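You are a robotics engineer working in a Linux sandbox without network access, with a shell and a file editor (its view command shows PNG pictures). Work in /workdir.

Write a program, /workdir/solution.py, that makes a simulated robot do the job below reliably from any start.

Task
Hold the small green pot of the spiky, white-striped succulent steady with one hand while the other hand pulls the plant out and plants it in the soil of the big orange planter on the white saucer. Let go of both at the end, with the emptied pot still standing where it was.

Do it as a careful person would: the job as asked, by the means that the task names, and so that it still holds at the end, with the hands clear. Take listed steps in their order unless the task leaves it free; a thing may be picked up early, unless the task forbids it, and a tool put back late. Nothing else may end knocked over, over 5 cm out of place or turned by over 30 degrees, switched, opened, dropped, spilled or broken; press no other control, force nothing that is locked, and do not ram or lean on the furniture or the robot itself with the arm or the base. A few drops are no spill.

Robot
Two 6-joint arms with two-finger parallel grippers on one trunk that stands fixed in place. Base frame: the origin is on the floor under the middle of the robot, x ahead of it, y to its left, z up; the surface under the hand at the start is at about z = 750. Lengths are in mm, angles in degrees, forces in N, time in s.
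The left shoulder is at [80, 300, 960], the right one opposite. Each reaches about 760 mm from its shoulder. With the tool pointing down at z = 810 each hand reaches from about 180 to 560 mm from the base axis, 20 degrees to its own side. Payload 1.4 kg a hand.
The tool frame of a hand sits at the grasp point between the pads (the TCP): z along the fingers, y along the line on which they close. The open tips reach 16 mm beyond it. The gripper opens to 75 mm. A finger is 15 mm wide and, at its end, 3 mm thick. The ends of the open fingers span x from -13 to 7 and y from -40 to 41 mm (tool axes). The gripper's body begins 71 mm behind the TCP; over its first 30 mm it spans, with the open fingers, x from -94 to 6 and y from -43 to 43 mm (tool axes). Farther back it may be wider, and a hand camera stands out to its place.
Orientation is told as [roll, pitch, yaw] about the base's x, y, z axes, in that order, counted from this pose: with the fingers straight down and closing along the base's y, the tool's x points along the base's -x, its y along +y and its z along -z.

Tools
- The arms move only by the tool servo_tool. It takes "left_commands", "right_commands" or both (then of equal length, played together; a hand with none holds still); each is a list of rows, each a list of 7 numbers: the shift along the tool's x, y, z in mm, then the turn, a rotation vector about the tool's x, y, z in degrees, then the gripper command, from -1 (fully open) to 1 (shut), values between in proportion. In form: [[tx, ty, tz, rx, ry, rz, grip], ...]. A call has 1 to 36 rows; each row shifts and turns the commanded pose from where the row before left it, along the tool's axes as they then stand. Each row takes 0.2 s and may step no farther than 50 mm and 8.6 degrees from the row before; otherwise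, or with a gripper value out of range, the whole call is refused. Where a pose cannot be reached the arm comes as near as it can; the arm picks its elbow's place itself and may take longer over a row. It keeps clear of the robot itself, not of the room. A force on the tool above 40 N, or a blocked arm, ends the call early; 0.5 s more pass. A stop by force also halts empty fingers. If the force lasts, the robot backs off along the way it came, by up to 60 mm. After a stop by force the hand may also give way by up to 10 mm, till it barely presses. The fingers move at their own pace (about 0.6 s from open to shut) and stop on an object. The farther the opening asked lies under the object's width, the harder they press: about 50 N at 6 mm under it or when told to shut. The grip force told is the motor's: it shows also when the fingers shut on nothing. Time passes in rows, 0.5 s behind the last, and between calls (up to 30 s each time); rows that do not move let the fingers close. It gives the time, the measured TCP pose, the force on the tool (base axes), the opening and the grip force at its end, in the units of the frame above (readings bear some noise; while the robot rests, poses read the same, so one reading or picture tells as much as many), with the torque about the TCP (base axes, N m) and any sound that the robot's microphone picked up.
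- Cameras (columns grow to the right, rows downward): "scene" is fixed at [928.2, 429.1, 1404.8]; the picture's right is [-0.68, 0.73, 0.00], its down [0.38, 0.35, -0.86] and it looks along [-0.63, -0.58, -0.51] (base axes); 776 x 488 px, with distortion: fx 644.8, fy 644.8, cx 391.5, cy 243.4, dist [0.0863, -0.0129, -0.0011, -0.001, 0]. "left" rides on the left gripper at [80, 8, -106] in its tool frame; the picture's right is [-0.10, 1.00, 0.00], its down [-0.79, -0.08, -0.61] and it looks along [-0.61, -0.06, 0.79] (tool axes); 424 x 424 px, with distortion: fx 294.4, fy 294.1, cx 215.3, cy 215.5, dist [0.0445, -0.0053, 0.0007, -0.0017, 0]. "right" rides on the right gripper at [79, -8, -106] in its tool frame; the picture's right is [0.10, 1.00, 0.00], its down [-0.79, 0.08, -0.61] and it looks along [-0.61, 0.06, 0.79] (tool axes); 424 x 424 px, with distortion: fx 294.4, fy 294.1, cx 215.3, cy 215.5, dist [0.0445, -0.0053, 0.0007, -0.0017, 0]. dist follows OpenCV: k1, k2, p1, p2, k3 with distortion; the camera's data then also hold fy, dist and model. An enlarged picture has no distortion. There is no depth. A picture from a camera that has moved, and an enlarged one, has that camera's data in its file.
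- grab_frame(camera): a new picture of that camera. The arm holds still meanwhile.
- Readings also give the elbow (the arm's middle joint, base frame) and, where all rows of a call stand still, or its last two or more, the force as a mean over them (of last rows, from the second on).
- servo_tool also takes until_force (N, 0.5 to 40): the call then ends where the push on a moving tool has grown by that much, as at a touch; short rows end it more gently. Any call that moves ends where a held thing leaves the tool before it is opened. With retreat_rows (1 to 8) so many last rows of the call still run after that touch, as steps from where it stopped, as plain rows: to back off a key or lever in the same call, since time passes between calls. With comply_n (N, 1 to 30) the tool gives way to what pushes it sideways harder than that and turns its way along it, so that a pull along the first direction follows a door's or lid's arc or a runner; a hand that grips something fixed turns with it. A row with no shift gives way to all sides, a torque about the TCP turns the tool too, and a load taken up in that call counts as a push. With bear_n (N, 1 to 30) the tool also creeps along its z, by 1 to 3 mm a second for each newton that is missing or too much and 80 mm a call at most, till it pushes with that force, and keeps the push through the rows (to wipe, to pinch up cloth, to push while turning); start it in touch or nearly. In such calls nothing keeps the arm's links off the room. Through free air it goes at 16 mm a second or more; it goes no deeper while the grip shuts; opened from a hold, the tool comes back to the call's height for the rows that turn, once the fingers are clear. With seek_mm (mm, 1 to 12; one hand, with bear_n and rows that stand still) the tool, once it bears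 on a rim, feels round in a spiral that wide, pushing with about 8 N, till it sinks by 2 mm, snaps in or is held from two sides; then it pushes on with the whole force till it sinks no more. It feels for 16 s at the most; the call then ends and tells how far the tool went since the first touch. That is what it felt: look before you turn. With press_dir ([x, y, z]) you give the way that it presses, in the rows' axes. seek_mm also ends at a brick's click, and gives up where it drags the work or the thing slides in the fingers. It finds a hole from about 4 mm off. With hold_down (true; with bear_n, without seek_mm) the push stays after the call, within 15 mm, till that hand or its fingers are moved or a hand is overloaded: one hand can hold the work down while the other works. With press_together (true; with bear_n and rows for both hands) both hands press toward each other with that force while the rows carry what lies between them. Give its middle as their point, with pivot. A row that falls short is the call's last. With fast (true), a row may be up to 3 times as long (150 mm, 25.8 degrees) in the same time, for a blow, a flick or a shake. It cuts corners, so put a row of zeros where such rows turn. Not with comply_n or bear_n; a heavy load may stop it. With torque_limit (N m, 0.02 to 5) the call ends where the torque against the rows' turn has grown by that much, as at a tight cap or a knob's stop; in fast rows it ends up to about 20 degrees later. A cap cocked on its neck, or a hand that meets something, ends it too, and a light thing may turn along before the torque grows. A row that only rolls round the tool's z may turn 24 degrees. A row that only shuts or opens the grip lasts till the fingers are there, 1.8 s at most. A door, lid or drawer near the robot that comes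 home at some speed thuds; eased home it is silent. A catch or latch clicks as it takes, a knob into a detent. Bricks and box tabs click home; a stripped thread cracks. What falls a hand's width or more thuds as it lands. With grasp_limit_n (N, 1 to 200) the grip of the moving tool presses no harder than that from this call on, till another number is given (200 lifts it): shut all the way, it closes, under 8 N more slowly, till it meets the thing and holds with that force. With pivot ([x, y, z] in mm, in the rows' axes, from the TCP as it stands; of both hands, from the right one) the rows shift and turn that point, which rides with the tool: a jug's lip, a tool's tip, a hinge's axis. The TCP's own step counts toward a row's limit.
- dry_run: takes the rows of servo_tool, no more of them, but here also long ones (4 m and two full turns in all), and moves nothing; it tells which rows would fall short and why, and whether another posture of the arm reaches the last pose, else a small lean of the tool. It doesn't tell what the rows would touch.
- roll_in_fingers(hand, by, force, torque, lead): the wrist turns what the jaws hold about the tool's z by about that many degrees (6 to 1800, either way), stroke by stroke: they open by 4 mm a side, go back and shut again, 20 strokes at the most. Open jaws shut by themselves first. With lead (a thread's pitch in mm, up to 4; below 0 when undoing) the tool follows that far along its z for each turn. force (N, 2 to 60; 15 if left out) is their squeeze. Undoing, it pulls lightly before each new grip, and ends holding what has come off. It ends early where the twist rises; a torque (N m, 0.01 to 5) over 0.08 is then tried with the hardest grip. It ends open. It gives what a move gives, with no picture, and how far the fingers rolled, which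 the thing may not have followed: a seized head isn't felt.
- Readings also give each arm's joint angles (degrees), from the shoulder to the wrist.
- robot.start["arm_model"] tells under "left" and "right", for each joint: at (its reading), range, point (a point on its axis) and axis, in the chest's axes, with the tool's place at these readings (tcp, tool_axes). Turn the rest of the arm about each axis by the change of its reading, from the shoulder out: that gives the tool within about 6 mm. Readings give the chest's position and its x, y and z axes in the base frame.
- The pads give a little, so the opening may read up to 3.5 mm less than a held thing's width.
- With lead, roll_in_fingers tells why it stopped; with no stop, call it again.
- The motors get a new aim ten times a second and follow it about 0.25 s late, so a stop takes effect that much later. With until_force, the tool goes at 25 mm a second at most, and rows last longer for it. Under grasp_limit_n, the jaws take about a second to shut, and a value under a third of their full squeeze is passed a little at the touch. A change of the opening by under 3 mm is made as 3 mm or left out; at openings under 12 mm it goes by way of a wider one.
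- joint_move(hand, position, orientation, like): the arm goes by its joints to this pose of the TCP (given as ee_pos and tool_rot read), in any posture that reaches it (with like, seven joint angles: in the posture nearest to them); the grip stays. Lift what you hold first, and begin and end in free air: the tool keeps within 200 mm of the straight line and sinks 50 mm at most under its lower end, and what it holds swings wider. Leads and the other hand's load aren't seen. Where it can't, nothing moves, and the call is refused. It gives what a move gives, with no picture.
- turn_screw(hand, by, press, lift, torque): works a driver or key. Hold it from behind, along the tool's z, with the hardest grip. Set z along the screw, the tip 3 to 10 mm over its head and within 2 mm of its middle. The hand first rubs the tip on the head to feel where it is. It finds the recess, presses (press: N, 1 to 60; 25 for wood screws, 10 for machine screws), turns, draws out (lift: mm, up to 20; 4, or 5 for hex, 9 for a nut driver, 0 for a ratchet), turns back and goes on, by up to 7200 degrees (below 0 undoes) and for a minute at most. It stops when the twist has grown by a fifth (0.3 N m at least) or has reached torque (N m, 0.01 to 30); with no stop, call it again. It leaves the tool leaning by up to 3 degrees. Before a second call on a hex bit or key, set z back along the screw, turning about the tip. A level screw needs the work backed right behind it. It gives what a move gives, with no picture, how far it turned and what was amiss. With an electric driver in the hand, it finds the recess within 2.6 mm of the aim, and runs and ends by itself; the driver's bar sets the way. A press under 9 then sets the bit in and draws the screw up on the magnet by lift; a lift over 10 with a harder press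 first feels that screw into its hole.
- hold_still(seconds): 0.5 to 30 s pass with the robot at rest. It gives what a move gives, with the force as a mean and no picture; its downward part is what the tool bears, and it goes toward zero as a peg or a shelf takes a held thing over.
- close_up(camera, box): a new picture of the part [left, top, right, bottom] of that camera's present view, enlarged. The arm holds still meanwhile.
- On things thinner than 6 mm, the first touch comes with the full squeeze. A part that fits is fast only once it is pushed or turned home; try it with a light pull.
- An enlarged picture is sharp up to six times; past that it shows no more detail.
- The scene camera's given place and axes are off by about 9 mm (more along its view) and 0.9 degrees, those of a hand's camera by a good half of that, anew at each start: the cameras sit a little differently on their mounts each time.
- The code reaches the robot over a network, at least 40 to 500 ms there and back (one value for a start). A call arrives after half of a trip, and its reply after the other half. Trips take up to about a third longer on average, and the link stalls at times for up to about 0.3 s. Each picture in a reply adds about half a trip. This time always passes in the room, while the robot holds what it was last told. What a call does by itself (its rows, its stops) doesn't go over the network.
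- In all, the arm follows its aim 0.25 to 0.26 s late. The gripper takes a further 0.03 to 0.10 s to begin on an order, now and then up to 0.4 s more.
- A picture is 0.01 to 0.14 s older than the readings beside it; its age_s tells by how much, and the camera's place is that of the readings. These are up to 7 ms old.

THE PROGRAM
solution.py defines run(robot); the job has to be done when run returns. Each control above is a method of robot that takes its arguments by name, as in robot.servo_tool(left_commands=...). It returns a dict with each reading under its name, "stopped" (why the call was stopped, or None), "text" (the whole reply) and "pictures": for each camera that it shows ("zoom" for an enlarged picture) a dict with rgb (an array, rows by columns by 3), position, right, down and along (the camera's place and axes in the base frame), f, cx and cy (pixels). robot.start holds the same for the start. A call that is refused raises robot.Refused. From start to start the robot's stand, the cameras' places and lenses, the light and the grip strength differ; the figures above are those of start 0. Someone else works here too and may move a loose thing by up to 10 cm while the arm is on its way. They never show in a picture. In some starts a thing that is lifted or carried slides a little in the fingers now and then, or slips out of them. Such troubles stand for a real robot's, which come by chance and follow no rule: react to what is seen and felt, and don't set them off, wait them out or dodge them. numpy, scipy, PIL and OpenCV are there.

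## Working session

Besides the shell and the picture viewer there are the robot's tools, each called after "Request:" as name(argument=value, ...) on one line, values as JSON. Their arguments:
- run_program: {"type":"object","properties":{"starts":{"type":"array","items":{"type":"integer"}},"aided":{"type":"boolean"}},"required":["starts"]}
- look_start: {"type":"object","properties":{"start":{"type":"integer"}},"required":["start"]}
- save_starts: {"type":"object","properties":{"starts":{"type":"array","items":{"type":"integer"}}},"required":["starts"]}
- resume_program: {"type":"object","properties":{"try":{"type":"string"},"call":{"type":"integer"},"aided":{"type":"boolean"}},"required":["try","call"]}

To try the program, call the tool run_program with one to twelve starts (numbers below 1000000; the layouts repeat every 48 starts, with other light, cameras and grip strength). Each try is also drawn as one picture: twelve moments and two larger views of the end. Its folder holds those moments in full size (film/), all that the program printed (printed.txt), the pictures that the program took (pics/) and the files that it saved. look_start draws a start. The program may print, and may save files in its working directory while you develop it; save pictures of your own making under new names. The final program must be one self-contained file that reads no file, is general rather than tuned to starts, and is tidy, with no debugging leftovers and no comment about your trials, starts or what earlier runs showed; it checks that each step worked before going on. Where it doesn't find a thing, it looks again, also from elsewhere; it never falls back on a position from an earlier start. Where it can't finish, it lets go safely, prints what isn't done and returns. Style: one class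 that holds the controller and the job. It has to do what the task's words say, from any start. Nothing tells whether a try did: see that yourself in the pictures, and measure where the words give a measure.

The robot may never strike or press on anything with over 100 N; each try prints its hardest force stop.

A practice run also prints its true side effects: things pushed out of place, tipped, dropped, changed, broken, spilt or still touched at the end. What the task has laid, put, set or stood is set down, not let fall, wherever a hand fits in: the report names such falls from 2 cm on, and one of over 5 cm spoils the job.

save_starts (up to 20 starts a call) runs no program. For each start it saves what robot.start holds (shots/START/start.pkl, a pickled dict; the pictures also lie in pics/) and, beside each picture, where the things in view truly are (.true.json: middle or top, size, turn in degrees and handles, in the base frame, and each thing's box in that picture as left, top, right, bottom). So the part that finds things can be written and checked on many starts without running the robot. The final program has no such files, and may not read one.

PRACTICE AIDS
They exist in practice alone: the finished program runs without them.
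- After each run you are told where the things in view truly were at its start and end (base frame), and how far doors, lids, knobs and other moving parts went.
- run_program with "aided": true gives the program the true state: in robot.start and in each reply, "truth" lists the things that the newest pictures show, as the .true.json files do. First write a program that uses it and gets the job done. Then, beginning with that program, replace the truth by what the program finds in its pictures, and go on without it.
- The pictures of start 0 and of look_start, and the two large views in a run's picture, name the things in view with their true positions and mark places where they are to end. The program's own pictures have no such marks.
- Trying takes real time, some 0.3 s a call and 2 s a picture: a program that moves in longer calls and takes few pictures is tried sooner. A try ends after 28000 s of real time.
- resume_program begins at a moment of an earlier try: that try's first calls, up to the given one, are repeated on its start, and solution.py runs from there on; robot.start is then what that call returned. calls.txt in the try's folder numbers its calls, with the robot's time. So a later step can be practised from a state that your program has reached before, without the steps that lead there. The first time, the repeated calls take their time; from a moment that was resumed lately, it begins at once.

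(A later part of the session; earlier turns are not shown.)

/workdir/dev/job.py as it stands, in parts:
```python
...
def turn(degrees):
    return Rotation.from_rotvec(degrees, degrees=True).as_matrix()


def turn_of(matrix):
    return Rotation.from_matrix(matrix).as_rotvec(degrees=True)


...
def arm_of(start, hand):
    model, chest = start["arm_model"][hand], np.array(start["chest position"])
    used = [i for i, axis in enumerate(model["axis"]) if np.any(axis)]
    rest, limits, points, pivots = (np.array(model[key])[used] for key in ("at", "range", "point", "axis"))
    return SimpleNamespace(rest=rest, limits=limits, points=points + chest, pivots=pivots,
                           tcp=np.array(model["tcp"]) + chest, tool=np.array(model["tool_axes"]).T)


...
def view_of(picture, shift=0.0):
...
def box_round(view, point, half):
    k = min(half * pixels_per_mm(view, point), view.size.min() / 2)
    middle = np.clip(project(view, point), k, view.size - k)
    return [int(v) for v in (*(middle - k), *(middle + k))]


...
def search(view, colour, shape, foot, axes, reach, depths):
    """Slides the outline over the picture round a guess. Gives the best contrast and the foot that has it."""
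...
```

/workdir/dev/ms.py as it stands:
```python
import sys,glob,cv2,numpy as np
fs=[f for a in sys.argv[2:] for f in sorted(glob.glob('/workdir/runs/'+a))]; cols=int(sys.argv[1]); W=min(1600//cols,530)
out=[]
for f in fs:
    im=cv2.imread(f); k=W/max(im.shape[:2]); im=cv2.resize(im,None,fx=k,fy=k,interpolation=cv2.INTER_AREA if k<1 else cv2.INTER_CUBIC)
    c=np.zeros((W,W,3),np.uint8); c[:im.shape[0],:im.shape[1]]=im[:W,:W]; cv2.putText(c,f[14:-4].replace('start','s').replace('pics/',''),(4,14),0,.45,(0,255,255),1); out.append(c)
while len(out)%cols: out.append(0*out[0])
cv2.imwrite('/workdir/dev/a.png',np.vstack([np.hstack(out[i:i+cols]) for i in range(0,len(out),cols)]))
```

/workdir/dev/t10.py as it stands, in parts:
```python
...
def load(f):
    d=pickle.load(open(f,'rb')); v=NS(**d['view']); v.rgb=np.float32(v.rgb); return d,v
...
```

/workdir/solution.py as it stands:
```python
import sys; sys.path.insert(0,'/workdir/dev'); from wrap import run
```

```bash
cd /workdir; cat > dev/lg.sh <<'E'
#!/bin/bash
# compact log view
for d in "$@"; do echo "== $d"; grep -v -e '  fit ' -e 'jaws' /workdir/runs/$d/log.txt | sed -E 's/ \| planter \[[^|]*$//; s/ -> None//; s/, / /g; s/  +/ /g' | awk '/rim_height/{sub(/pot \[[^|]*\| /,""); sub(/ \| jade.*/,"")} {print}' | cut -c1-230; done
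E
chmod +x dev/lg.sh; dev/lg.sh 018_start1 018_start3 | grep -v find_fingers; for s in 1 6 8; do echo; grep -A8 -B1 "#$(grep ' plant ->' runs/018_start$s/log.txt | sed -E 's/.*#([0-9]+)\].*/\1/' | awk '{print $1+1}')\]" runs/018_start$s/moves.txt | cut -d'|' -f1,3 | sed -E 's/ q \[[^]]*\]//; s/  +/ /g' | head -6; done;  python dev/ms.py 4 '018_start*/m1[0-9].png'; ls runs/018*/m1*
```

```text
== 018_start1
[0 #0] start pot [610 150 779] y-90 t0 z750 | plant [610 148 806] y-90 t0 z753 | jade [572 -51 841] y-90 t0 z757
[6 #10] spot scene pot -> ([612.6 136.3 750. ] 0.34) 
[6 #12] spot scene planter -> ([ 620.2 -111.2 754. ] -2.40) 
[14 #15] measure right planter -> ([616.5 -97.2 750.5] -0.34) lean R[1.5 0.7 0. ] 
[18 #20] measure right planter -> ([ 611.1 -106.9 758.9] -0.86) lean R[-0.7 1.2 0. ] 
[21 #22] survey_planter [ 611.1 -106.9 758.9] [ 10. -12.5 -0. ] 54.32 pot [610 150 779] y-90 t0 z750 | plant [610 148 806] y-90 t0 z753 | jade [572 -51 841] y-90 t0 z757
[28 #26] measure left pot -> ([617.9 146. 744.8] -0.86) lean R[-0.8 4.1 0. ] 
[31 #30] measure left pot -> ([617.7 146.8 744.1] -0.87) lean R[-0.9 3.9 0. ] 
[34 #34] measure left pot -> ([622. 147.3 744.4] -0.84) lean R[-0.7 3.8 0. ] 
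[44 #40] hold_pot 49.20 75.00 pot [613 149 779] y-90 t0 z750 | plant [612 147 806] y-90 t0 z753 | jade [572 -51 841] y-90 t0 z757
[48 #44] measure right pot -> ([621.6 158.3 751.9] 1.72) lean R[0. 1.1 0. ] 
[51 #48] measure right pot -> ([618. 157.1 754.3] 2.04) lean R[0.5 0.3 0. ] 
[54 #52] measure right pot -> ([618.6 156.7 755. ] 2.07) lean R[0.6 0.2 0. ] 
[69 #67] grip_plant 49.00 56.80 pot [614 148 779] y-88 t0 z750 | plant [615 144 807] y-88 t1 z752 | jade [572 -51 841] y-90 t0 z757
[79 #74] pull_out 48.80 56.80 pot [615 149 779] y-88 t0 z750 | plant [618 144 882] y-89 t1 z827 | jade [572 -51 841] y-90 t0 z757
[82 #75] carry 48.80 56.80 pot [615 149 779] y-88 t0 z750 | plant [554 96 1010] y-89 t4 z954 | jade [572 -51 841] y-90 t0 z757
[90 #78] measure right planter -> ([613.7 -93.2 758.4] -2.50) lean R[-0.7 1. 0. ] 
[90 #78] check_planter 48.80 56.80 pot [615 148 779] y-88 t0 z750 | plant [535 -176 966] y-63 t10 z906 | jade [572 -51 841] y-90 t0 z757
[101 #88] rim_height tcp [ 627.1 -101.5 940.3] cmd [-0.4 2.1 5.8] 56.10 plant [626 -116 918] y-77 t2 z863
[106 #90] rim_height tcp [625.5 -99.1 935.7] cmd [ 0.8 -0.4 -1.6] 56.10 plant [624 -111 914] y-77 t2 z859
[111 #92] rim_height tcp [625.7 -99.9 922.7] cmd [ 1.4 -1.4 -0.6] 56.10 plant [623 -112 901] y-77 t2 z847
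[116 #94] rim_height tcp [628. -99.5 911.8] cmd [-0.3 -3.1 -1.7] 55.20 plant [626 -113 890] y-79 t2 z835
[122 #96] rim_height tcp [628.6 -99.2 903.2] cmd [-1.9 -5. -5.1] 55.20 plant [627 -113 882] y-79 t3 z827
[127 #98] rim_height -> 874.25 tcp [626.6 -99.5 892.8] cmd [-1.4 -6.5 -6.7] 53.60 plant [627 -117 874] y-83 t5 z818
[132 #100] rim_height -> 874.49 tcp [629.1 -99.9 885.1] cmd [ -4. -7.7 -11. ] 53.40 plant [629 -117 867] y-83 t6 z811
[137 #102] rim_height -> 874.38 tcp [ 628.9 -101.4 879.2] cmd [ -5.7 -7.5 -13.7] 53.60 plant [629 -119 861] y-83 t6 z805
[142 #104] rim_height -> 874.24 tcp [ 628.2 -101.3 877.4] cmd [ -6.7 -7.7 -14.7] 53.60 plant [628 -119 859] y-83 t6 z803
[142 #104] plant 48.50 53.60 pot [615 146 779] y-88 t0 z750 | plant [628 -119 859] y-83 t6 z803 | jade [572 -51 841] y-91 t0 z758
[152 #109] release_plant 48.50 75.00 pot [615 146 779] y-88 t0 z750 | plant [628 -119 864] y-83 t7 z807 | jade [572 -51 841] y-91 t0 z758
[154 #111] release_pot RAISED Trouble("the left hand can't reach [608. 252. 913.]") pot [613 145 779] y-87 t0 z750 | plant [628 -119 864] y-83 t8 z806 | jade [572 -51 841] y-91 t0 z758
[154 #111] end pot [613 145 779] y-87 t0 z750 | plant [628 -119 864] y-83 t8 z806 | jade [572 -51 841] y-91 t0 z758
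== 018_start3
[0 #0] start pot [610 100 779] y-90 t0 z750 | plant [610 98 806] y-90 t0 z753 | jade [572 -101 841] y-90 t0 z757
[6 #10] spot scene pot -> ([606.5 105.6 750. ] -0.61) 
[6 #12] spot scene planter -> ([ 608.1 -147.7 754. ] 2.97) 
[14 #15] measure right planter -> ([ 618.4 -151.7 754.3] 3.45) lean R[ 3.2 -1.3 0. ] 
[19 #19] measure right planter -> ([ 615.7 -149.1 763. ] 1.95) lean R[ 3.6 -0.5 0. ] 
[22 #21] survey_planter [ 615.7 -149.1 763. ] [ 9.7 -12.7 -0. ] 55.22 pot [610 100 779] y-90 t0 z750 | plant [610 98 806] y-90 t0 z753 | jade [572 -101 841] y-90 t0 z757
[28 #25] measure left pot -> ([613.5 99.8 748.2] -0.12) lean R[-0.8 1.5 0. ] 
[32 #29] measure left pot -> ([612.9 99.4 747.8] -0.02) lean R[-0.8 1.5 0. ] 
[34 #32] measure left pot -> ([612.8 99. 747.6] 0.16) lean R[-0.7 1.4 0. ] 
[43 #36] hold_pot 45.60 75.00 pot [611 99 779] y-89 t1 z750 | plant [611 96 807] y-89 t1 z753 | jade [572 -101 841] y-90 t0 z757
[48 #40] measure right pot -> ([615.4 105.9 757.8] -0.17) lean R[4.5 0. 0. ] 
[51 #44] measure right pot -> ([610.2 106.9 762.3] 0.50) lean R[ 4.8 -0.3 0. ] 
[54 #48] measure right pot -> ([610.1 106.8 763.5] 0.73) lean R[4.7 0. 0. ] 
[65 #57] grip_plant 45.40 56.40 pot [611 98 779] y-89 t1 z750 | plant [612 94 807] y-88 t2 z753 | jade [572 -101 841] y-90 t0 z757
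[77 #65] pull_out 45.40 56.20 pot [612 98 780] y-88 t1 z751 | plant [614 91 870] y-89 t3 z814 | jade [572 -101 841] y-90 t0 z757
[80 #66] carry 45.40 56.20 pot [612 98 780] y-88 t1 z750 | plant [554 52 994] y-88 t9 z935 | jade [572 -101 841] y-90 t0 z757
[87 #69] measure RAISED Trouble("the right hand doesn't see the orange planter") pot [612 98 780] y-88 t1 z750 | plant [543 -221 955] y-61 t6 z898 | jade [572 -101 841] y-90 t0 z757
[87 #69] check_planter RAISED Trouble("the right hand doesn't see the orange planter") pot [612 98 780] y-88 t1 z750 | plant [543 -221 955] y-61 t6 z898 | jade [572 -101 841] y-90 t0 z757
[87 #69] end pot [612 98 780] y-88 t1 z750 | plant [543 -221 955] y-61 t6 z898 | jade [572 -101 841] y-90 t0 z757

[142 #103] r 21 p [ 628.2 -101.3 877.4] c-p [ -6.7 -7.7 -14.7] rot [-0.4 2.1 -0.3] F [-9.6 -1.2 1.6] w 53.6 | plant [628, -119, 859] y-83 t6 z803 
[144 #105] r 4 p [630.2 -98.1 882.4] c-p [-2. -3.2 -5. ] rot [-0.2 -0. -0.1] F [-7.7 -1.3 0.2] w 53.6 | plant [631, -118, 863] y-83 t6 z807 
[146 #106] r 1 p [630.2 -98.6 882.6] c-p [-2. -2.7 -5.2] rot [-0.2 0. 0. ] F [-0.8 0.4 0.4] w 75.0 | plant [629, -119, 864] y-84 t6 z807 
[148 #107] r 7 p [631.8 -95.5 896. ] c-p [-1.6 -3.1 11.6] rot [ 0.2 -1.1 -0.2] F [ 0.3 -1.1 -2.4] w 75.0 | plant [628, -119, 864] y-83 t7 z807 
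[149 #108] r 1 p [632.7 -97.3 908.5] c-p [-3.7 -3.6 7.8] rot [ 0.1 -1. -0.2] F [ 6.5 0.6 -1.6] w 75.0 | plant [628, -119, 864] y-83 t7 z807 
[152 #109] r 12 p [ 582.2 -165.4 1040. ] c-p [-4.5 -6.3 10. ] rot [ 0.2 -1.3 0.1] F [ 2. 1.7 -2.8] w 75.0 | plant [628, -119, 864] y-83 t7 z807 

[127 #87] r 24 p [ 520.1 -208.6 880.7] c-p [-5.8 1.7 -8.2] rot [-0.4 2.8 -0.5] F [-5.6 2. 3.5] w 57.3 | plant [520, -219, 844] y-65 t3 z789 
[129 #89] r 3 p [ 521.2 -209.8 883.3] c-p [-1.1 1.2 -2.6] rot [-0.4 0.8 -0.3] F [-0.8 1. 2.8] w 57.3 | plant [522, -220, 846] y-65 t4 z791 
[130 #90] r 1 p [ 521.3 -211. 880.5] c-p [-1.2 2.4 0.2] rot [-0.2 0.7 -0.2] F [ 3.6 -1.6 0.5] w 74.9 | plant [522, -220, 856] y-66 t3 z801 
[131 #91] r 5 p [ 518.9 -213.7 892.5] c-p [ 2.4 2.7 13. ] rot [-0.1 -1.4 0.3] F [ 1. 0.2 -2.5] w 74.9 | plant [522, -220, 856] y-66 t3 z801 
[132 #92] r 2 p [ 521.8 -212.7 903.7] c-p [ 1.3 3.7 11.5] rot [-0.2 -0.9 0.2] F [ 6.4 -0.9 -2.7] w 74.9 | plant [522, -220, 856] y-66 t3 z801 
[136 #93] r 12 p [ 480.5 -294. 1038.8] c-p [-0.4 3. 11.2] rot [ 0.2 -0.9 0.2] F [-1.6 2.9 -2.5] w 74.9 | plant [522, -220, 856] y-66 t3 z801 

[141 #84] r 24 p [ 530.7 -104.3 884.8] c-p [ -3.9 0.6 -11.1] rot [-0.8 2.6 0.2] F [-5.9 -0.5 3.9] w 55.8 | plant [531, -119, 848] y-73 t4 z792 
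[143 #86] r 3 p [ 531.8 -103.8 886.9] c-p [-1.1 -0.5 -2.1] rot [-0.2 0.7 -0.1] F [1.1 1. 0.7] w 55.8 | plant [532, -118, 849] y-73 t4 z793 
[144 #87] r 1 p [ 531.8 -103.7 886.9] c-p [-1.1 -0.6 -2.1] rot [-0.3 0.8 -0.1] F [ 1. 0.5 -0.2] w 74.9 | plant [532, -119, 857] y-74 t5 z801 
[146 #88] r 6 p [ 528.8 -105.2 899.8] c-p [ 3. 1.5 12.1] rot [ 0.3 -0.9 0. ] F [-0.2 0.6 -2.7] w 74.9 | plant [532, -119, 857] y-74 t5 z801 
[147 #89] r 1 p [ 530.7 -104.4 908.6] c-p [ 3.3 1.8 12.4] rot [ 0.4 -0.9 -0. ] F [ 0.8 0.1 -1.9] w 74.9 | plant [532, -119, 857] y-74 t5 z801 
[148 #90] r 1 p [ 531.8 -104.2 911.1] c-p [ 3.1 2.2 12.4] rot [ 0.4 -0.9 -0. ] F [ 2.9 0.5 -3.7] w 74.9 | plant [532, -119, 857] y-74 t5 z801 
runs/018_start1/m10.png
runs/018_start1/m11.png
runs/018_start3/m10.png
runs/018_start3/m11.png
runs/018_start6/m10.png
runs/018_start6/m11.png
runs/018_start8/m10.png
runs/018_start8/m11.png
```

```bash
cd /workdir; grep ' r ' runs/018_start1/moves.txt | sed -n '10,44p' | cut -d'|' -f1,3 | sed -E 's/ F \[[^]]*\]//; s/ q \[[^]]*\]//; s/  +/ /g'; python dev/ms.py 4 '018_start*/m1[0-9].png'
```

```text
[48 #42] r 9 p [547.8 86.4 897.5] c-p [ 1.5 -0.2 -4.5] rot [ 0. -0. -0.] w 75.0 | plant [612, 146, 806] y-90 t0 z753 
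[51 #45] r 4 p [573.3 116.7 844.3] c-p [ -1.5 -0.2 -10.4] rot [-0.3 0.6 0.1] w 75.0 | plant [612, 146, 806] y-90 t0 z753 
[51 #46] r 1 p [572.6 115.6 835.9] c-p [-1.9 0.8 -9.8] rot [-0.1 0.5 0.1] w 75.0 | plant [612, 146, 806] y-90 t0 z753 
[53 #49] r 2 p [597. 136.9 844.1] c-p [-2. 0.9 -7.8] rot [-0.4 0.5 0. ] w 75.0 | plant [612, 146, 806] y-90 t0 z753 
[54 #50] r 1 p [596.4 137.8 836.2] c-p [-2.8 0.7 -5.7] rot [-0.4 0.6 0.1] w 75.0 | plant [612, 146, 806] y-90 t0 z753 
[55 #53] r 1 p [601.1 141.5 849.6] c-p [-1.7 -0.9 -6.6] rot [-0.5 0.7 0. ] w 75.0 | plant [612, 146, 806] y-90 t0 z753 
[56 #54] r 1 p [600.7 141.1 845.9] c-p [-2.5 -1.1 -7.9] rot [-0.4 0.7 0.1] w 75.0 | plant [612, 146, 806] y-90 t0 z753 
[57 #55] r 1 p [600.8 141.1 846.3] c-p [ -3.6 -1.5 -10.5] rot [-0.5 0.7 0.1] w 75.0 | plant [612, 146, 806] y-90 t0 z753 
[58 #56] r 1 p [598.8 139.9 841.1] c-p [-2.6 -0.6 -7.8] rot [-0.4 0.6 0.2] w 75.0 | plant [612, 146, 806] y-90 t0 z753 
[59 #57] r 1 p [599. 139.8 840.4] c-p [-2.4 0. -5.7] rot [-0.3 0.5 0.2] w 75.0 | plant [612, 146, 806] y-90 t0 z753 
[59 #58] r 1 p [599.1 139.7 840.6] c-p [-2.2 0.8 -4. ] rot [-0.2 0.4 0.2] w 75.0 | plant [612, 146, 806] y-90 t0 z753 
[60 #59] r 1 p [599.9 140.3 843. ] c-p [-2.7 0.9 -4.6] rot [-0.2 0.4 0.2] w 75.0 | plant [612, 146, 806] y-90 t0 z753 
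[62 #60] r 4 p [624.4 159.7 850. ] c-p [-2. 0.2 -7. ] rot [-0.3 0.3 0. ] w 75.0 | plant [613, 146, 806] y-89 t0 z753 
[62 #61] r 1 p [625.1 160.4 849.6] c-p [ -4.2 -0.3 -11.9] rot [-1. 1.2 0.2] w 75.0 | plant [613, 146, 806] y-89 t0 z753 
[63 #62] r 1 p [623.2 159.4 846.3] c-p [ -4.3 0.3 -13.6] rot [-1. 1.1 0.2] w 75.0 | plant [613, 146, 806] y-89 t0 z753 
[64 #63] r 1 p [622.9 159.8 846.2] c-p [ -4.6 0.3 -16. ] rot [-1.2 1.2 0.2] w 75.0 | plant [613, 146, 806] y-89 t0 z753 
[65 #64] r 1 p [624. 160.4 845.5] c-p [ -6.1 -0.2 -17.7] rot [-1.2 1.3 0.2] w 74.8 | plant [613, 146, 806] y-89 t0 z753 
[66 #65] r 1 p [624.6 161.4 845. ] c-p [ -7.9 -1.6 -19.1] rot [-2. 2.1 0.3] w 75.0 | plant [613, 146, 806] y-89 t0 z753 
[67 #66] r 1 p [619.6 158.4 834.8] c-p [ -4.5 0.3 -10.4] rot [-1.2 1. 0. ] w 75.0 | plant [613, 146, 806] y-89 t0 z753 
[69 #67] r 1 p [617.4 157.9 832.9] c-p [-2.3 0.8 -8.5] rot [-0.5 0.2 -0. ] w 56.8 | plant [615, 144, 807] y-88 t1 z752 
[70 #68] r 4 p [616.5 157.3 835.9] c-p [-1.4 1.4 3.5] rot [-0.1 -0.2 -0.1] w 56.8 | plant [614, 143, 809] y-88 t1 z755 
[72 #69] r 4 p [615.9 156.5 839.2] c-p [-0.2 2.7 15.2] rot [ 0.6 -0.9 -0.1] w 56.8 | plant [613, 143, 812] y-89 t1 z758 
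[73 #70] r 4 p [615.3 156.2 845.7] c-p [ 1.6 4. 23.7] rot [ 1.5 -1.8 -0.1] w 56.8 | plant [613, 142, 819] y-89 t1 z765 
[74 #71] r 4 p [616.5 156.7 862.4] c-p [ 1.9 4.8 22. ] rot [ 1.5 -1.8 -0.2] w 56.8 | plant [614, 143, 835] y-89 t1 z781 
[76 #72] r 4 p [617.5 157.3 874.9] c-p [ 1.6 5.1 24.5] rot [ 1.6 -1.7 -0.2] w 56.8 | plant [616, 145, 848] y-89 t2 z793 
[77 #73] r 4 p [615.3 155.1 894.5] c-p [ 3.7 7.8 19.9] rot [ 2.6 -2.7 -0.2] w 56.8 | plant [613, 142, 868] y-89 t1 z814 
[79 #74] r 4 p [618.4 155.5 909.2] c-p [ 2.2 9.5 20.2] rot [ 2.7 -2.4 0.2] w 56.8 | plant [618, 144, 882] y-89 t1 z827 
[82 #75] r 14 p [ 556.2 106.5 1035.5] c-p [-4.5 0.6 14.5] rot [ 1.1 -0.7 0.2] w 56.8 | plant [554, 96, 1010] y-89 t4 z954 
[88 #76] r 23 p [ 535.9 -156.4 1036.4] c-p [ 0.9 -1.2 13.6] rot [ 0.2 -2.2 0.3] w 56.8 | plant [533, -166, 1015] y-75 t3 z960 
[90 #77] r 6 p [ 535.2 -160.3 985. ] c-p [ 1.6 2.7 -0.1] rot [-0.2 -0.5 0.3] w 56.8 | plant [535, -176, 966] y-63 t10 z906 
[93 #79] r 11 p [ 623.9 -105.6 992.6] c-p [ 2.7 4. -0.2] rot [ 0.1 -0.8 -0. ] w 56.8 | plant [623, -118, 971] y-75 t2 z916 
[94 #80] r 1 p [ 627.6 -103. 992.8] c-p [ 1. 4.4 -0.5] rot [ 0.1 -0.5 -0. ] w 56.8 | plant [627, -115, 971] y-75 t2 z916 
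[96 #81] r 6 p [ 626. -102.2 946.8] c-p [ 0.6 0.6 -4.4] rot [-0.1 0. 0. ] w 56.1 | plant [625, -116, 925] y-77 t2 z870 
[97 #82] r 1 p [ 625.5 -102.5 944.1] c-p [ 1.5 1.3 -4.9] rot [-0.1 -0.1 0.2] w 56.1 | plant [624, -116, 923] y-77 t2 z868 
[98 #83] r 1 p [ 625.4 -102.8 938.2] c-p [ 2.4 2.3 -0.3] rot [ 0.1 -0.9 0.1] w 56.1 | plant [624, -117, 916] y-77 t2 z862 
```

View /workdir/dev/a.png

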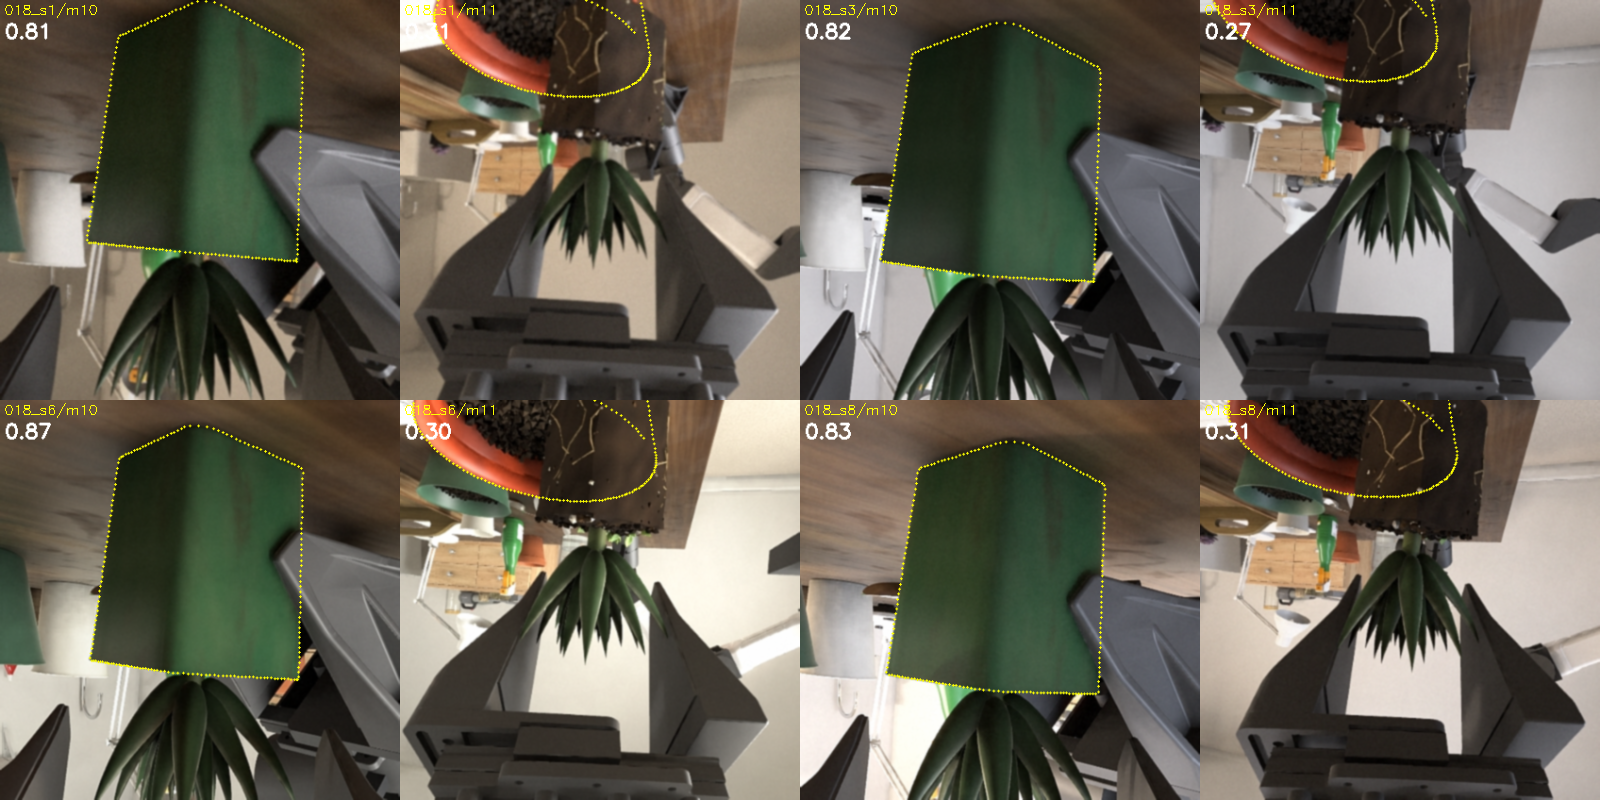

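```bash
cd /workdir; cat > dev/exp8.py <<'E'
import cv2,numpy as np,job
def run(robot):
    ims=[]
    for cam in ('left','right'):
        ims.append(robot.grab_frame(camera=cam)['pictures'][cam]['rgb'])
    v=job.view_of(robot.grab_frame(camera='scene')['pictures']['scene'])
    t=[t for t in robot.start['truth'] if t['name']=='zebra haworthia'][0]
    ims.append(robot.close_up(camera='scene',box=job.box_round(v,np.array(t['centre'])+[0,20,60],130))['pictures']['zoom']['rgb'])
    cv2.imwrite('/workdir/dev/a.png',np.hstack([cv2.resize(i[:,:,::-1],(600,600),interpolation=cv2.INTER_CUBIC) for i in ims]))
    print(robot.start['text'][:900])
E
echo "import sys; sys.path.insert(0,'/workdir/dev'); from exp8 import run" > solution.py; cat dev/g2.py | head -60; cat dev/geo.py | head -70
```

```text
from geo import *
import itertools
Lh=hand('left',47)
H={o:hand('right',o) for o in (75,68,55)}
POTC=cloud(POT.corners)
def test(hl,pl,flip,lz,lb,hr,pr=25,rz=76,rb=-5,op=75,rflip=0):
    R=aim(hl,pl)@turn([0,0,180*flip]); L=Lh@R.T+lz*UP-lb*ahead(hl); T=cKDTree(L)
    Rr=aim(hr,pr)@turn([0,0,180*rflip]); g=rz*UP-rb*ahead(hr)
    q=lambda P:T.query(P,distance_upper_bound=40)[0].min()
    d1=min(q(H[op]@Rr.T+g-b*ahead(hr)) for b in (0,15,30))
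    d2=min(q(H[55]@Rr.T+g+u*UP) for u in (0,20,40,60))
    d3=min(q(PLANT[PLANT[:,2]+u>60]+u*UP) for u in (0,20,40,60))
    return np.array([d1,d2,d3,L[:,2].min()])
if __name__=='__main__':
  for hr in (35,45,60):
    for pl,lz,lb in [(40,44,18),(42,40,18),(42,44,20),(45,36,18),(45,36,22),(45,40,22),(48,32,20),(50,30,20)]:
        print(hr,pl,lz,lb,*[test(hl,pl,1,lz,lb,hr,25,rz,rb) for hl,rz,rb in ((-90,76,-5),(-82,76,-5),(-90,82,0),(-82,82,0))])
from dbg import *
from scipy.spatial import cKDTree
def cloud(V,h=3.):
    V=np.array(V,float); H=ConvexHull(V); out=[]
    for s in H.simplices:
        a,b,c=V[s]; n=int(max(np.linalg.norm(a-b),np.linalg.norm(a-c),np.linalg.norm(b-c))/h)+1
        i,j=np.mgrid[:n+1,:n+1]; m=i+j<=n
        out.append(a+np.outer(i[m]/n,b-a)+np.outer(j[m]/n,c-a))
    P=np.vstack(out); _,k=np.unique(np.round(P/h*1.2),axis=0,return_index=True); return P[k]
def box(x,y,z): return [(a,b,c) for a in x for b in y for c in z]
def finger():
    prof=[(7,16,3),(-5,16,3),(7,-12,7),(-30,-12,7),(7,-56,24),(-50,-35,16),(-60,-56,24),(7,-72,24),(-60,-72,24)]
    a=cloud([(x,y,z) for x,z,t in prof for y in (0,t)])
    b=cloud([(x,y,z) for x,z in ((-50,-36),(-70,-50),(-94,-56),(-94,-72),(-50,-72)) for y in (0,24)])
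    c=cloud(box((-94,7),(-45,0),(-66,-74)))
    return np.vstack([a,b,c])
F=finger()
t=np.linspace(0,2*np.pi,16,endpoint=False)
BODY=np.vstack([cloud(box((-94,7),(-44,44),(-72,-92))),cloud(box((-94,-70),(-16,16),(-90,-113))),cloud([(-44+30*np.cos(a),30*np.sin(a),z) for a in t for z in (-90,-195)],4)])
def camera(sg): return np.vstack([cloud(box((-14,80),(sg*8-4,sg*8+4),(-117,-125))),cloud([(87+a,sg*8+y,-120+b) for a,b in((15,0),(-15,0),(0,15),(0,-15)) for y in (-11,11)])])
def hand(h,op): return np.vstack([F+[0,op/2,0],F*[1,-1,1]-[0,op/2,0],BODY,camera(1 if h=='left' else -1)])
PLANT=np.vstack([cloud([(r*np.cos(a),r*np.sin(a),z) for a in t for r,z in ((5,60),(24,75),(33,92),(28,108))]),cloud(np.vstack([rounded_square(23.5,5,51),rounded_square(19.5,5,3)]))])
if __name__=='__main__':
    Lh=hand('left',49)
    def test(hl,pl,flip,lz,lb,hr,pr=25,rz=76,rb=-8,op=75):
        R=aim(hl,pl)@turn([0,0,180*flip]); L=Lh@R.T+lz*UP-lb*ahead(hl); T=cKDTree(L)
        Rr=aim(hr,pr); g=rz*UP-rb*ahead(hr)
        d1=min(T.query(hand('right',op)@Rr.T+g-b*ahead(hr))[0].min() for b in (0,15,30))
        d2=min(T.query(hand('right',55)@Rr.T+g+u*UP)[0].min() for u in (0,20,40,60,80))
        d3=min(T.query(PLANT[PLANT[:,2]+u>60]+u*UP)[0].min() for u in (0,20,40,60,80))
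        return f'open {d1:.0f} lift {d2:.0f} plant {d3:.0f} table {L[:,2].min():.0f}'
    for hr in (39,55,70):
      for a in [(-90,32,0,42,12),(-90,28,0,44,25),(-90,32,0,36,28),(-100,32,0,36,28),(-90,38,1,42,12),(-90,38,1,42,22),(-90,45,1,34,15),(-80,38,1,42,15)]:
        print(hr,a,test(*a,hr))
```

Request:
resume_program(try="018_start1", call=65, aided=true)

```text
start 1: the program ran to its end; ended at 67 s after 4 calls; force stops 0; side effects: pot spare is still touched; picture: runs/019_start1/film.png
truly, at the start (base frame, mm): zebra haworthia nursery pot middle [610.0, 150.0, 779.0], turned -90.0 degrees; zebra haworthia middle [610.0, 148.0, 806.0], turned -90.0 degrees; terracotta-coloured planter middle [615.0, -99.0, 815.0], turned -90.0 degrees; jade crassula middle [572.0, -51.0, 841.0], turned -90.0 degrees; white saucer middle [610.0, -100.0, 761.0], turned -90.0 degrees; metal scoop middle [795.0, 350.0, 771.0], turned 82.0 degrees
truly, at the end (base frame, mm): zebra haworthia nursery pot middle [614.0, 149.0, 779.0], turned -89.0 degrees; zebra haworthia middle [613.0, 146.0, 806.0], turned -89.0 degrees; jade crassula middle [572.0, -51.0, 841.0], turned -90.0 degrees; metal scoop middle [795.0, 350.0, 771.0], turned 82.0 degrees; terracotta-coloured planter middle [615.0, -99.0, 815.0], turned -90.0 degrees; potting mix tub middle [875.0, 135.0, 785.0], turned -90.0 degrees; white saucer middle [610.0, -100.0, 761.0], turned -90.0 degrees; spoon middle [872.0, 350.0, 759.0], turned -84.0 degrees; gravel cup middle [965.0, 280.0, 793.0], turned -90.0 degrees; green echeveria middle [905.0, -131.0, 801.0], turned -89.0 degrees; green echeveria nursery pot middle [909.0, -129.0, 779.0], turned -89.0 degrees; plant mister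 trigger middle [965.0, 411.0, 930.0], turned to -0.0 degrees (shut 0.0, open 20.0)
truly, parts that move: plant mister trigger turns from 0 (shut) to 20 (open) degrees: -0 at the start, -0 to -0 on the way, -0 at the end
time: 66.0
left_ee_pos: [621.3, 164.8, 782.7]
left_tool_rot: [5.6, 46.6, 106.4]
left_force: [-2.5, 0.6, 3.3]
left_ft_torque: [-0.2, 0.22, -0.12]
left_gripper_width: 49.0
left_grip_force: 13.2
left_joint angles: [-1.5, 80.8, 0.0, 37.7, 53.8, 43.7, 105.9]
left_elbow: [341.1, 307.0, 1002.0]
right_ee_pos: [624.8, 161.4, 845.0]
right_tool_rot: [1.7, -66.5, 38.4]
right_force: [11.1, 7.5, -0.2]
right_ft_torque: [0.12, -0.05, 0.09]
right_gripper_width: 75.0
right_grip_force: 0.0
right_joint angles: [39.0, 77.0, 0.0, 35.5, 1.1, 88.9, 0.2]
right_elbow: [275.0, -126.1, 1018.8]
right joints allow a turn about the tool's z of: [120.0, -120.0]
chest position: [-0.2, -0.1, 960.0]
chest axes: [[1.0, 0.0, 0.0001], [0.0, 1.0, 0.0], [-0.0001, 0.0, 1.0]]
```

View /workdir/dev/a.png

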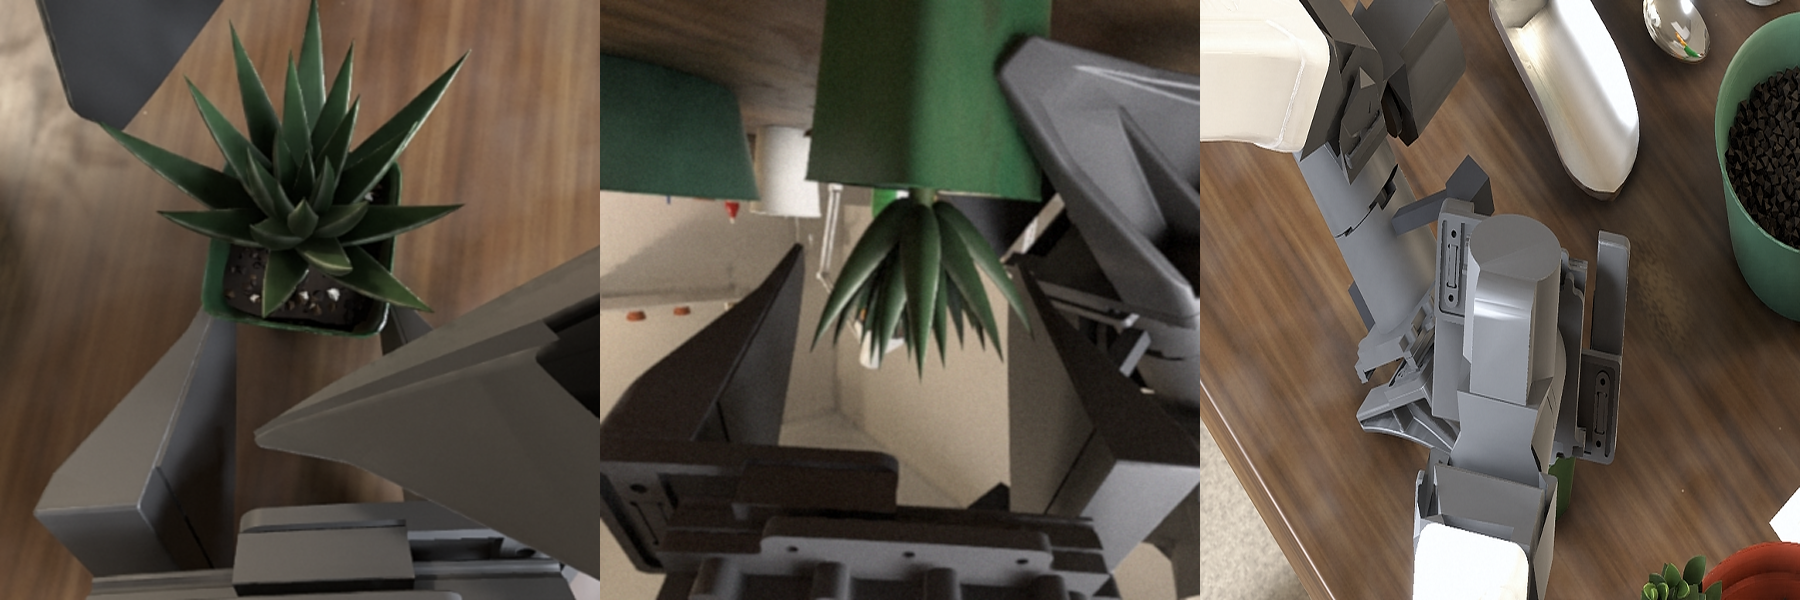

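```bash
cd /workdir/dev; cat > jerr.py <<'E'
import sys,re,pickle,numpy as np,job
from job import *
np.set_printoptions(precision=1,suppress=True,linewidth=200,formatter={'float':lambda x:f'{x:6.1f}'})
run,hand,a,b=sys.argv[1],sys.argv[2],int(sys.argv[3]),int(sys.argv[4])
st=pickle.load(open('../shots/1/start.pkl','rb')); arm=arm_of(st,hand)
def fk(q):
    p,r=arm.tcp,arm.tool
    for pt,m in zip(arm.points[::-1],turn(arm.pivots*(q-arm.rest)[:,None])[::-1]): p,r=pt+m@(p-pt),m@r
    return p,r
for l in open(f'../runs/{run}/moves.txt'):
    n=int(re.search(r'#(\d+)',l).group(1))
    if not(a<=n<=b) or l.split('] ')[1][0]!=hand[0]: continue
    g=lambda k:np.array(re.search(' '+k+r' \[([^]]*)\]',l).group(1).split(),float)
    q=np.delete(g('q'),2); p,r=fk(q); J=np.array([np.r_[fk(q+d)[0]-p,turn_of(fk(q+d)[1]@r.T)]/0.01 for d in np.eye(6)*0.01]).T
    dq=np.linalg.solve(J,np.r_[g('c-p'),g('rot')])
    print(n,'z',g('p')[2],'q',q,'dq',dq,'F',g('F'))
E
python jerr.py 018_start1 right 40 77
```

```text
41 z 1053.1 q [  37.4   29.5   66.0   29.2   87.8   -1.4] dq [   0.3    0.5   -0.3    0.2    0.4    0.0] F [  -8.6   -9.1   -5.6]
42 z 897.5 q [  38.0   49.9   63.1   18.4   88.4   -1.2] dq [  -0.1    0.5    0.1   -0.6   -0.1   -0.1] F [  -6.4   -5.9   -0.5]
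45 z 844.3 q [  38.7   56.5   75.5  -16.7   88.7    0.0] dq [   0.0    1.0    0.1   -0.4   -0.1    0.1] F [   0.2   -0.3    2.0]
46 z 835.9 q [  38.7   57.3   75.5  -17.1   88.7    0.0] dq [   0.1    1.0    0.1   -0.7   -0.1    0.2] F [  -4.3   -3.8    2.7]
49 z 844.1 q [  38.8   63.9   61.7  -11.4   88.8    0.0] dq [   0.2    0.8   -0.2    0.0    0.2    0.1] F [  -8.5   -6.9    2.3]
50 z 836.2 q [  38.9   64.9   61.2  -11.3   88.9    0.0] dq [   0.2    0.4    0.0    0.3    0.1    0.1] F [  -7.0   -5.8    0.7]
53 z 849.6 q [  38.9   64.9   58.6   -9.5   88.8    0.0] dq [   0.0    0.4    0.0    0.4    0.0    0.1] F [  -0.7   -1.4   -0.5]
54 z 845.9 q [  38.9   65.3   58.0   -8.7   88.9    0.1] dq [   0.0    0.3    0.6   -0.1   -0.1    0.1] F [ -10.4   -9.2    3.0]
55 z 846.3 q [  38.9   65.3   58.1   -8.8   88.8    0.1] dq [   0.1    0.3    1.2   -0.6   -0.0    0.0] F [   4.9    3.5    0.6]
56 z 841.1 q [  38.9   65.3   59.0   -9.5   88.9    0.1] dq [   0.1    0.4    0.5   -0.2   -0.2    0.0] F [   3.7    3.5    1.4]
57 z 840.4 q [  38.9   65.4   59.0   -9.4   88.8    0.1] dq [   0.1    0.3    0.3   -0.0   -0.1    0.0] F [  -5.2   -4.2    0.9]
58 z 840.6 q [  38.9   65.3   59.0   -9.4   88.8    0.1] dq [   0.1    0.2    0.1    0.1   -0.1    0.1] F [  -5.3   -3.9    1.1]
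59 z 843.0 q [  38.9   65.4   58.4   -9.0   88.8    0.1] dq [   0.2    0.2    0.4   -0.1   -0.1    0.1] F [  -5.3   -4.6    0.6]
60 z 850.0 q [  38.9   76.6   34.5    3.2   88.8    0.1] dq [   0.1    0.2    0.9   -0.7    0.2    0.0] F [ -11.4   -9.1    1.8]
61 z 849.6 q [  38.9   76.4   35.7    1.5   88.8    0.1] dq [   0.2    0.7    0.0    0.8    0.0   -0.0] F [   6.4    4.4    1.3]
62 z 846.3 q [  38.9   76.6   35.1    2.8   88.8    0.2] dq [   0.3    1.0   -0.0    0.6    0.1   -0.1] F [ -10.9  -10.0    2.4]
63 z 846.2 q [  39.0   76.6   35.1    2.8   88.8    0.2] dq [   0.3    1.3   -0.3    0.7    0.2   -0.1] F [  -4.6   -5.0    1.9]
64 z 845.5 q [  38.9   77.2   34.0    3.4   88.8    0.0] dq [   0.3    0.6    1.4   -0.3    0.2   -0.1] F [  -6.5   -5.8    2.4]
65 z 845.0 q [  39.0   77.0   35.5    1.1   88.9    0.2] dq [   0.3    0.7    0.7    1.5    0.1   -0.2] F [  10.7    7.4    0.0]
66 z 834.8 q [  39.0   77.1   35.8    3.0   88.6    0.1] dq [   0.4    0.8   -0.4    1.2    0.5   -0.1] F [  -3.2   -4.0    1.1]
67 z 832.9 q [  39.1   77.3   35.1    4.6   88.6    0.1] dq [   0.3    0.6    0.4   -0.5    0.3   -0.1] F [  -8.3   -5.9    1.5]
68 z 835.9 q [  39.1   77.2   33.9    6.4   88.6    0.0] dq [   0.3   -0.5    0.4    0.1    0.4   -0.0] F [  -3.4   -3.0    0.0]
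69 z 839.2 q [  39.1   77.1   33.0    7.9   88.7    0.0] dq [   0.3   -1.7    0.8   -0.2    0.4    0.1] F [   9.6    6.2   -3.4]
70 z 845.7 q [  39.1   76.6   32.2    9.5   88.7    0.0] dq [   0.2   -2.7    1.8   -1.4    0.3    0.2] F [   0.7    0.2   -2.9]
71 z 862.4 q [  39.1   75.0   32.6    9.7   88.7    0.0] dq [   0.3   -1.7    0.3   -0.9    0.4    0.2] F [  -4.9   -3.1   -1.6]
72 z 874.9 q [  39.1   74.9   30.2   11.9   88.6    0.0] dq [   0.3   -1.5   -0.7   -0.1    0.4    0.4] F [   3.2    2.0   -3.2]
73 z 894.5 q [  39.0   75.7   23.0   19.5   88.7   -0.1] dq [   0.3   -2.0    2.4   -4.1    0.3    0.5] F [  -3.9   -2.7   -1.1]
74 z 909.2 q [  39.0   77.6   16.8   22.6   89.1    0.0] dq [   0.4   -0.8   -0.2   -2.6   -0.1    0.6] F [  -4.1   -3.1   -0.3]
75 z 1035.5 q [  39.0   40.1   60.5   14.3   89.0    0.1] dq [   0.2   -1.7    0.5   -0.1   -0.1    0.4] F [   4.6    3.4    0.1]
76 z 1036.4 q [   5.4   17.1   89.7   22.3   47.6  -26.2] dq [  -0.2   -1.2   -0.4   -0.3   -0.4   -0.5] F [  -1.2    0.3   -3.9]
77 z 985.0 q [   5.7   28.9   76.0   43.7   46.4  -46.9] dq [   0.4    0.2   -0.2   -0.4    0.3   -0.1] F [  -6.7    0.1   -3.6]
```

```bash
cd /workdir; ls runs/018_start6/pics | tr '\n' ' '; echo; cat runs/018_start6/pics/$(ls runs/018_start6/pics | grep json | tail -1); echo; dev/lg.sh 018_start6 018_start8 | grep -e planter -e '==' -e ' plant 4' -e grip_pl | cut -c1-150; python dev/ms.py 5 '018_start6/pics/0[6-9]*_right.png' '018_start1/pics/0[89][0-9]_right.png'
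```

```text
000_left.json 000_left.png 000_right.json 000_right.png 000_scene.json 000_scene.png 002_zoom.json 002_zoom.png 004_zoom.json 004_zoom.png 006_zoom.json 006_zoom.png 009_zoom.json 009_zoom.png 010_scene.json 010_scene.png 011_zoom.json 011_zoom.png 012_scene.json 012_scene.png 013_zoom.json 013_zoom.png 017_right.json 017_right.png 018_right.json 018_right.png 021_right.json 021_right.png 022_right.json 022_right.png 028_left.json 028_left.png 029_zoom.json 029_zoom.png 033_left.json 033_left.png 034_zoom.json 034_zoom.png 037_left.json 037_left.png 038_zoom.json 038_zoom.png 049_right.json 049_right.png 050_zoom.json 050_zoom.png 053_right.json 053_right.png 054_zoom.json 054_zoom.png 058_right.json 058_right.png 059_zoom.json 059_zoom.png 081_right.json 081_right.png 088_right.json 088_right.png 091_right.json 091_right.png 094_right.json 094_right.png 097_right.json 097_right.png 100_right.json 100_right.png 102_right.json 102_right.png 105_right.json 105_right.png 108_right.json 108_right.png 
{"position": [469.5, -327.7, 851.5], "right": [-0.8986, 0.4141, -0.1449], "down": [-0.2283, -0.1593, 0.9605], "along": [0.3747, 0.8961, 0.2377], "f": 294.4, "cx": 215.3, "cy": 215.5, "fy": 294.1, "dist": [0.0445, -0.0053, 0.0007, -0.0017, 0], "model": "radial", "age_s": 0.022}
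== 018_start6
[5 #12] spot scene planter -> ([ 534.9 -201. 754. ] 1.10) 
[12 #15] measure right planter -> ([ 516. -197.9 752.3] -0.74) lean R[ 2.6 -0.5 0. ] 
[17 #19] measure right planter -> ([ 513.9 -197.3 758.4] 1.27) lean R[-0.2 -2.6 0. ] 
[20 #21] survey_planter [ 513.9 -197.3 758.4] [ 11.1 -11.5 -0. ] 62.75 pot [510 50 779] y-90 t0 z750 | plant [510 48 806] y-90 t0 z753 | jade [472 -15
[59 #57] grip_plant 45.20 57.30 pot [509 48 779] y-89 t0 z750 | plant [510 44 807] y-89 t1 z752 | jade [472 -151 841] y-90 t0 z757
[79 #68] measure right planter -> ([ 505.3 -201.4 767. ] 2.09) lean R[-0.1 -2.6 0. ] 
[79 #68] check_planter 45.20 57.30 pot [511 47 780] y-88 t0 z751 | plant [443 -280 953] y-53 t11 z893 | jade [472 -151 841] y-90 t0 z757
[127 #88] plant 45.20 57.30 pot [511 47 779] y-88 t0 z750 | plant [520 -219 844] y-65 t3 z789 | jade [472 -151 841] y-90 t0 z758
== 018_start8
[6 #12] spot scene planter -> ([ 513.5 -102.7 754. ] 2.04) 
[16 #15] measure right planter -> ([514.5 -95.9 753.2] 0.23) lean R[ 1.4 -1.5 0. ] 
[21 #19] measure right planter -> ([516.4 -96.1 760.4] -1.91) lean R[ 0.8 -1.4 0. ] 
[25 #21] survey_planter [516.4 -96.1 760.4] [ 10.8 -11.8 -0. ] 59.08 pot [510 150 779] y-90 t0 z750 | plant [510 148 806] y-90 t0 z753 | jade [472 -51
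[72 #56] grip_plant 46.40 55.80 pot [514 149 779] y-91 t1 z750 | plant [515 144 807] y-91 t3 z752 | jade [472 -51 841] y-90 t0 z757
[96 #68] measure right planter -> ([515. -95. 757.9] 1.36) lean R[ 0.8 -1.3 0. ] 
[96 #68] check_planter 46.40 55.80 pot [514 147 781] y-91 t1 z751 | plant [444 -177 954] y-62 t10 z894 | jade [472 -51 841] y-90 t0 z757
[141 #85] plant 46.40 55.80 pot [514 147 779] y-91 t1 z750 | plant [531 -119 848] y-73 t4 z793 | jade [472 -51 841] y-91 t0 z758
```

```bash
cd /workdir; python dev/ms.py 5 '018_start6/pics/02[12]_right.png' '018_start6/pics/08[8]_right.png' '018_start6/pics/09*_right.png' '018_start6/pics/10*_right.png' '018_start6/m05.png'
```

```text
(no output)
```

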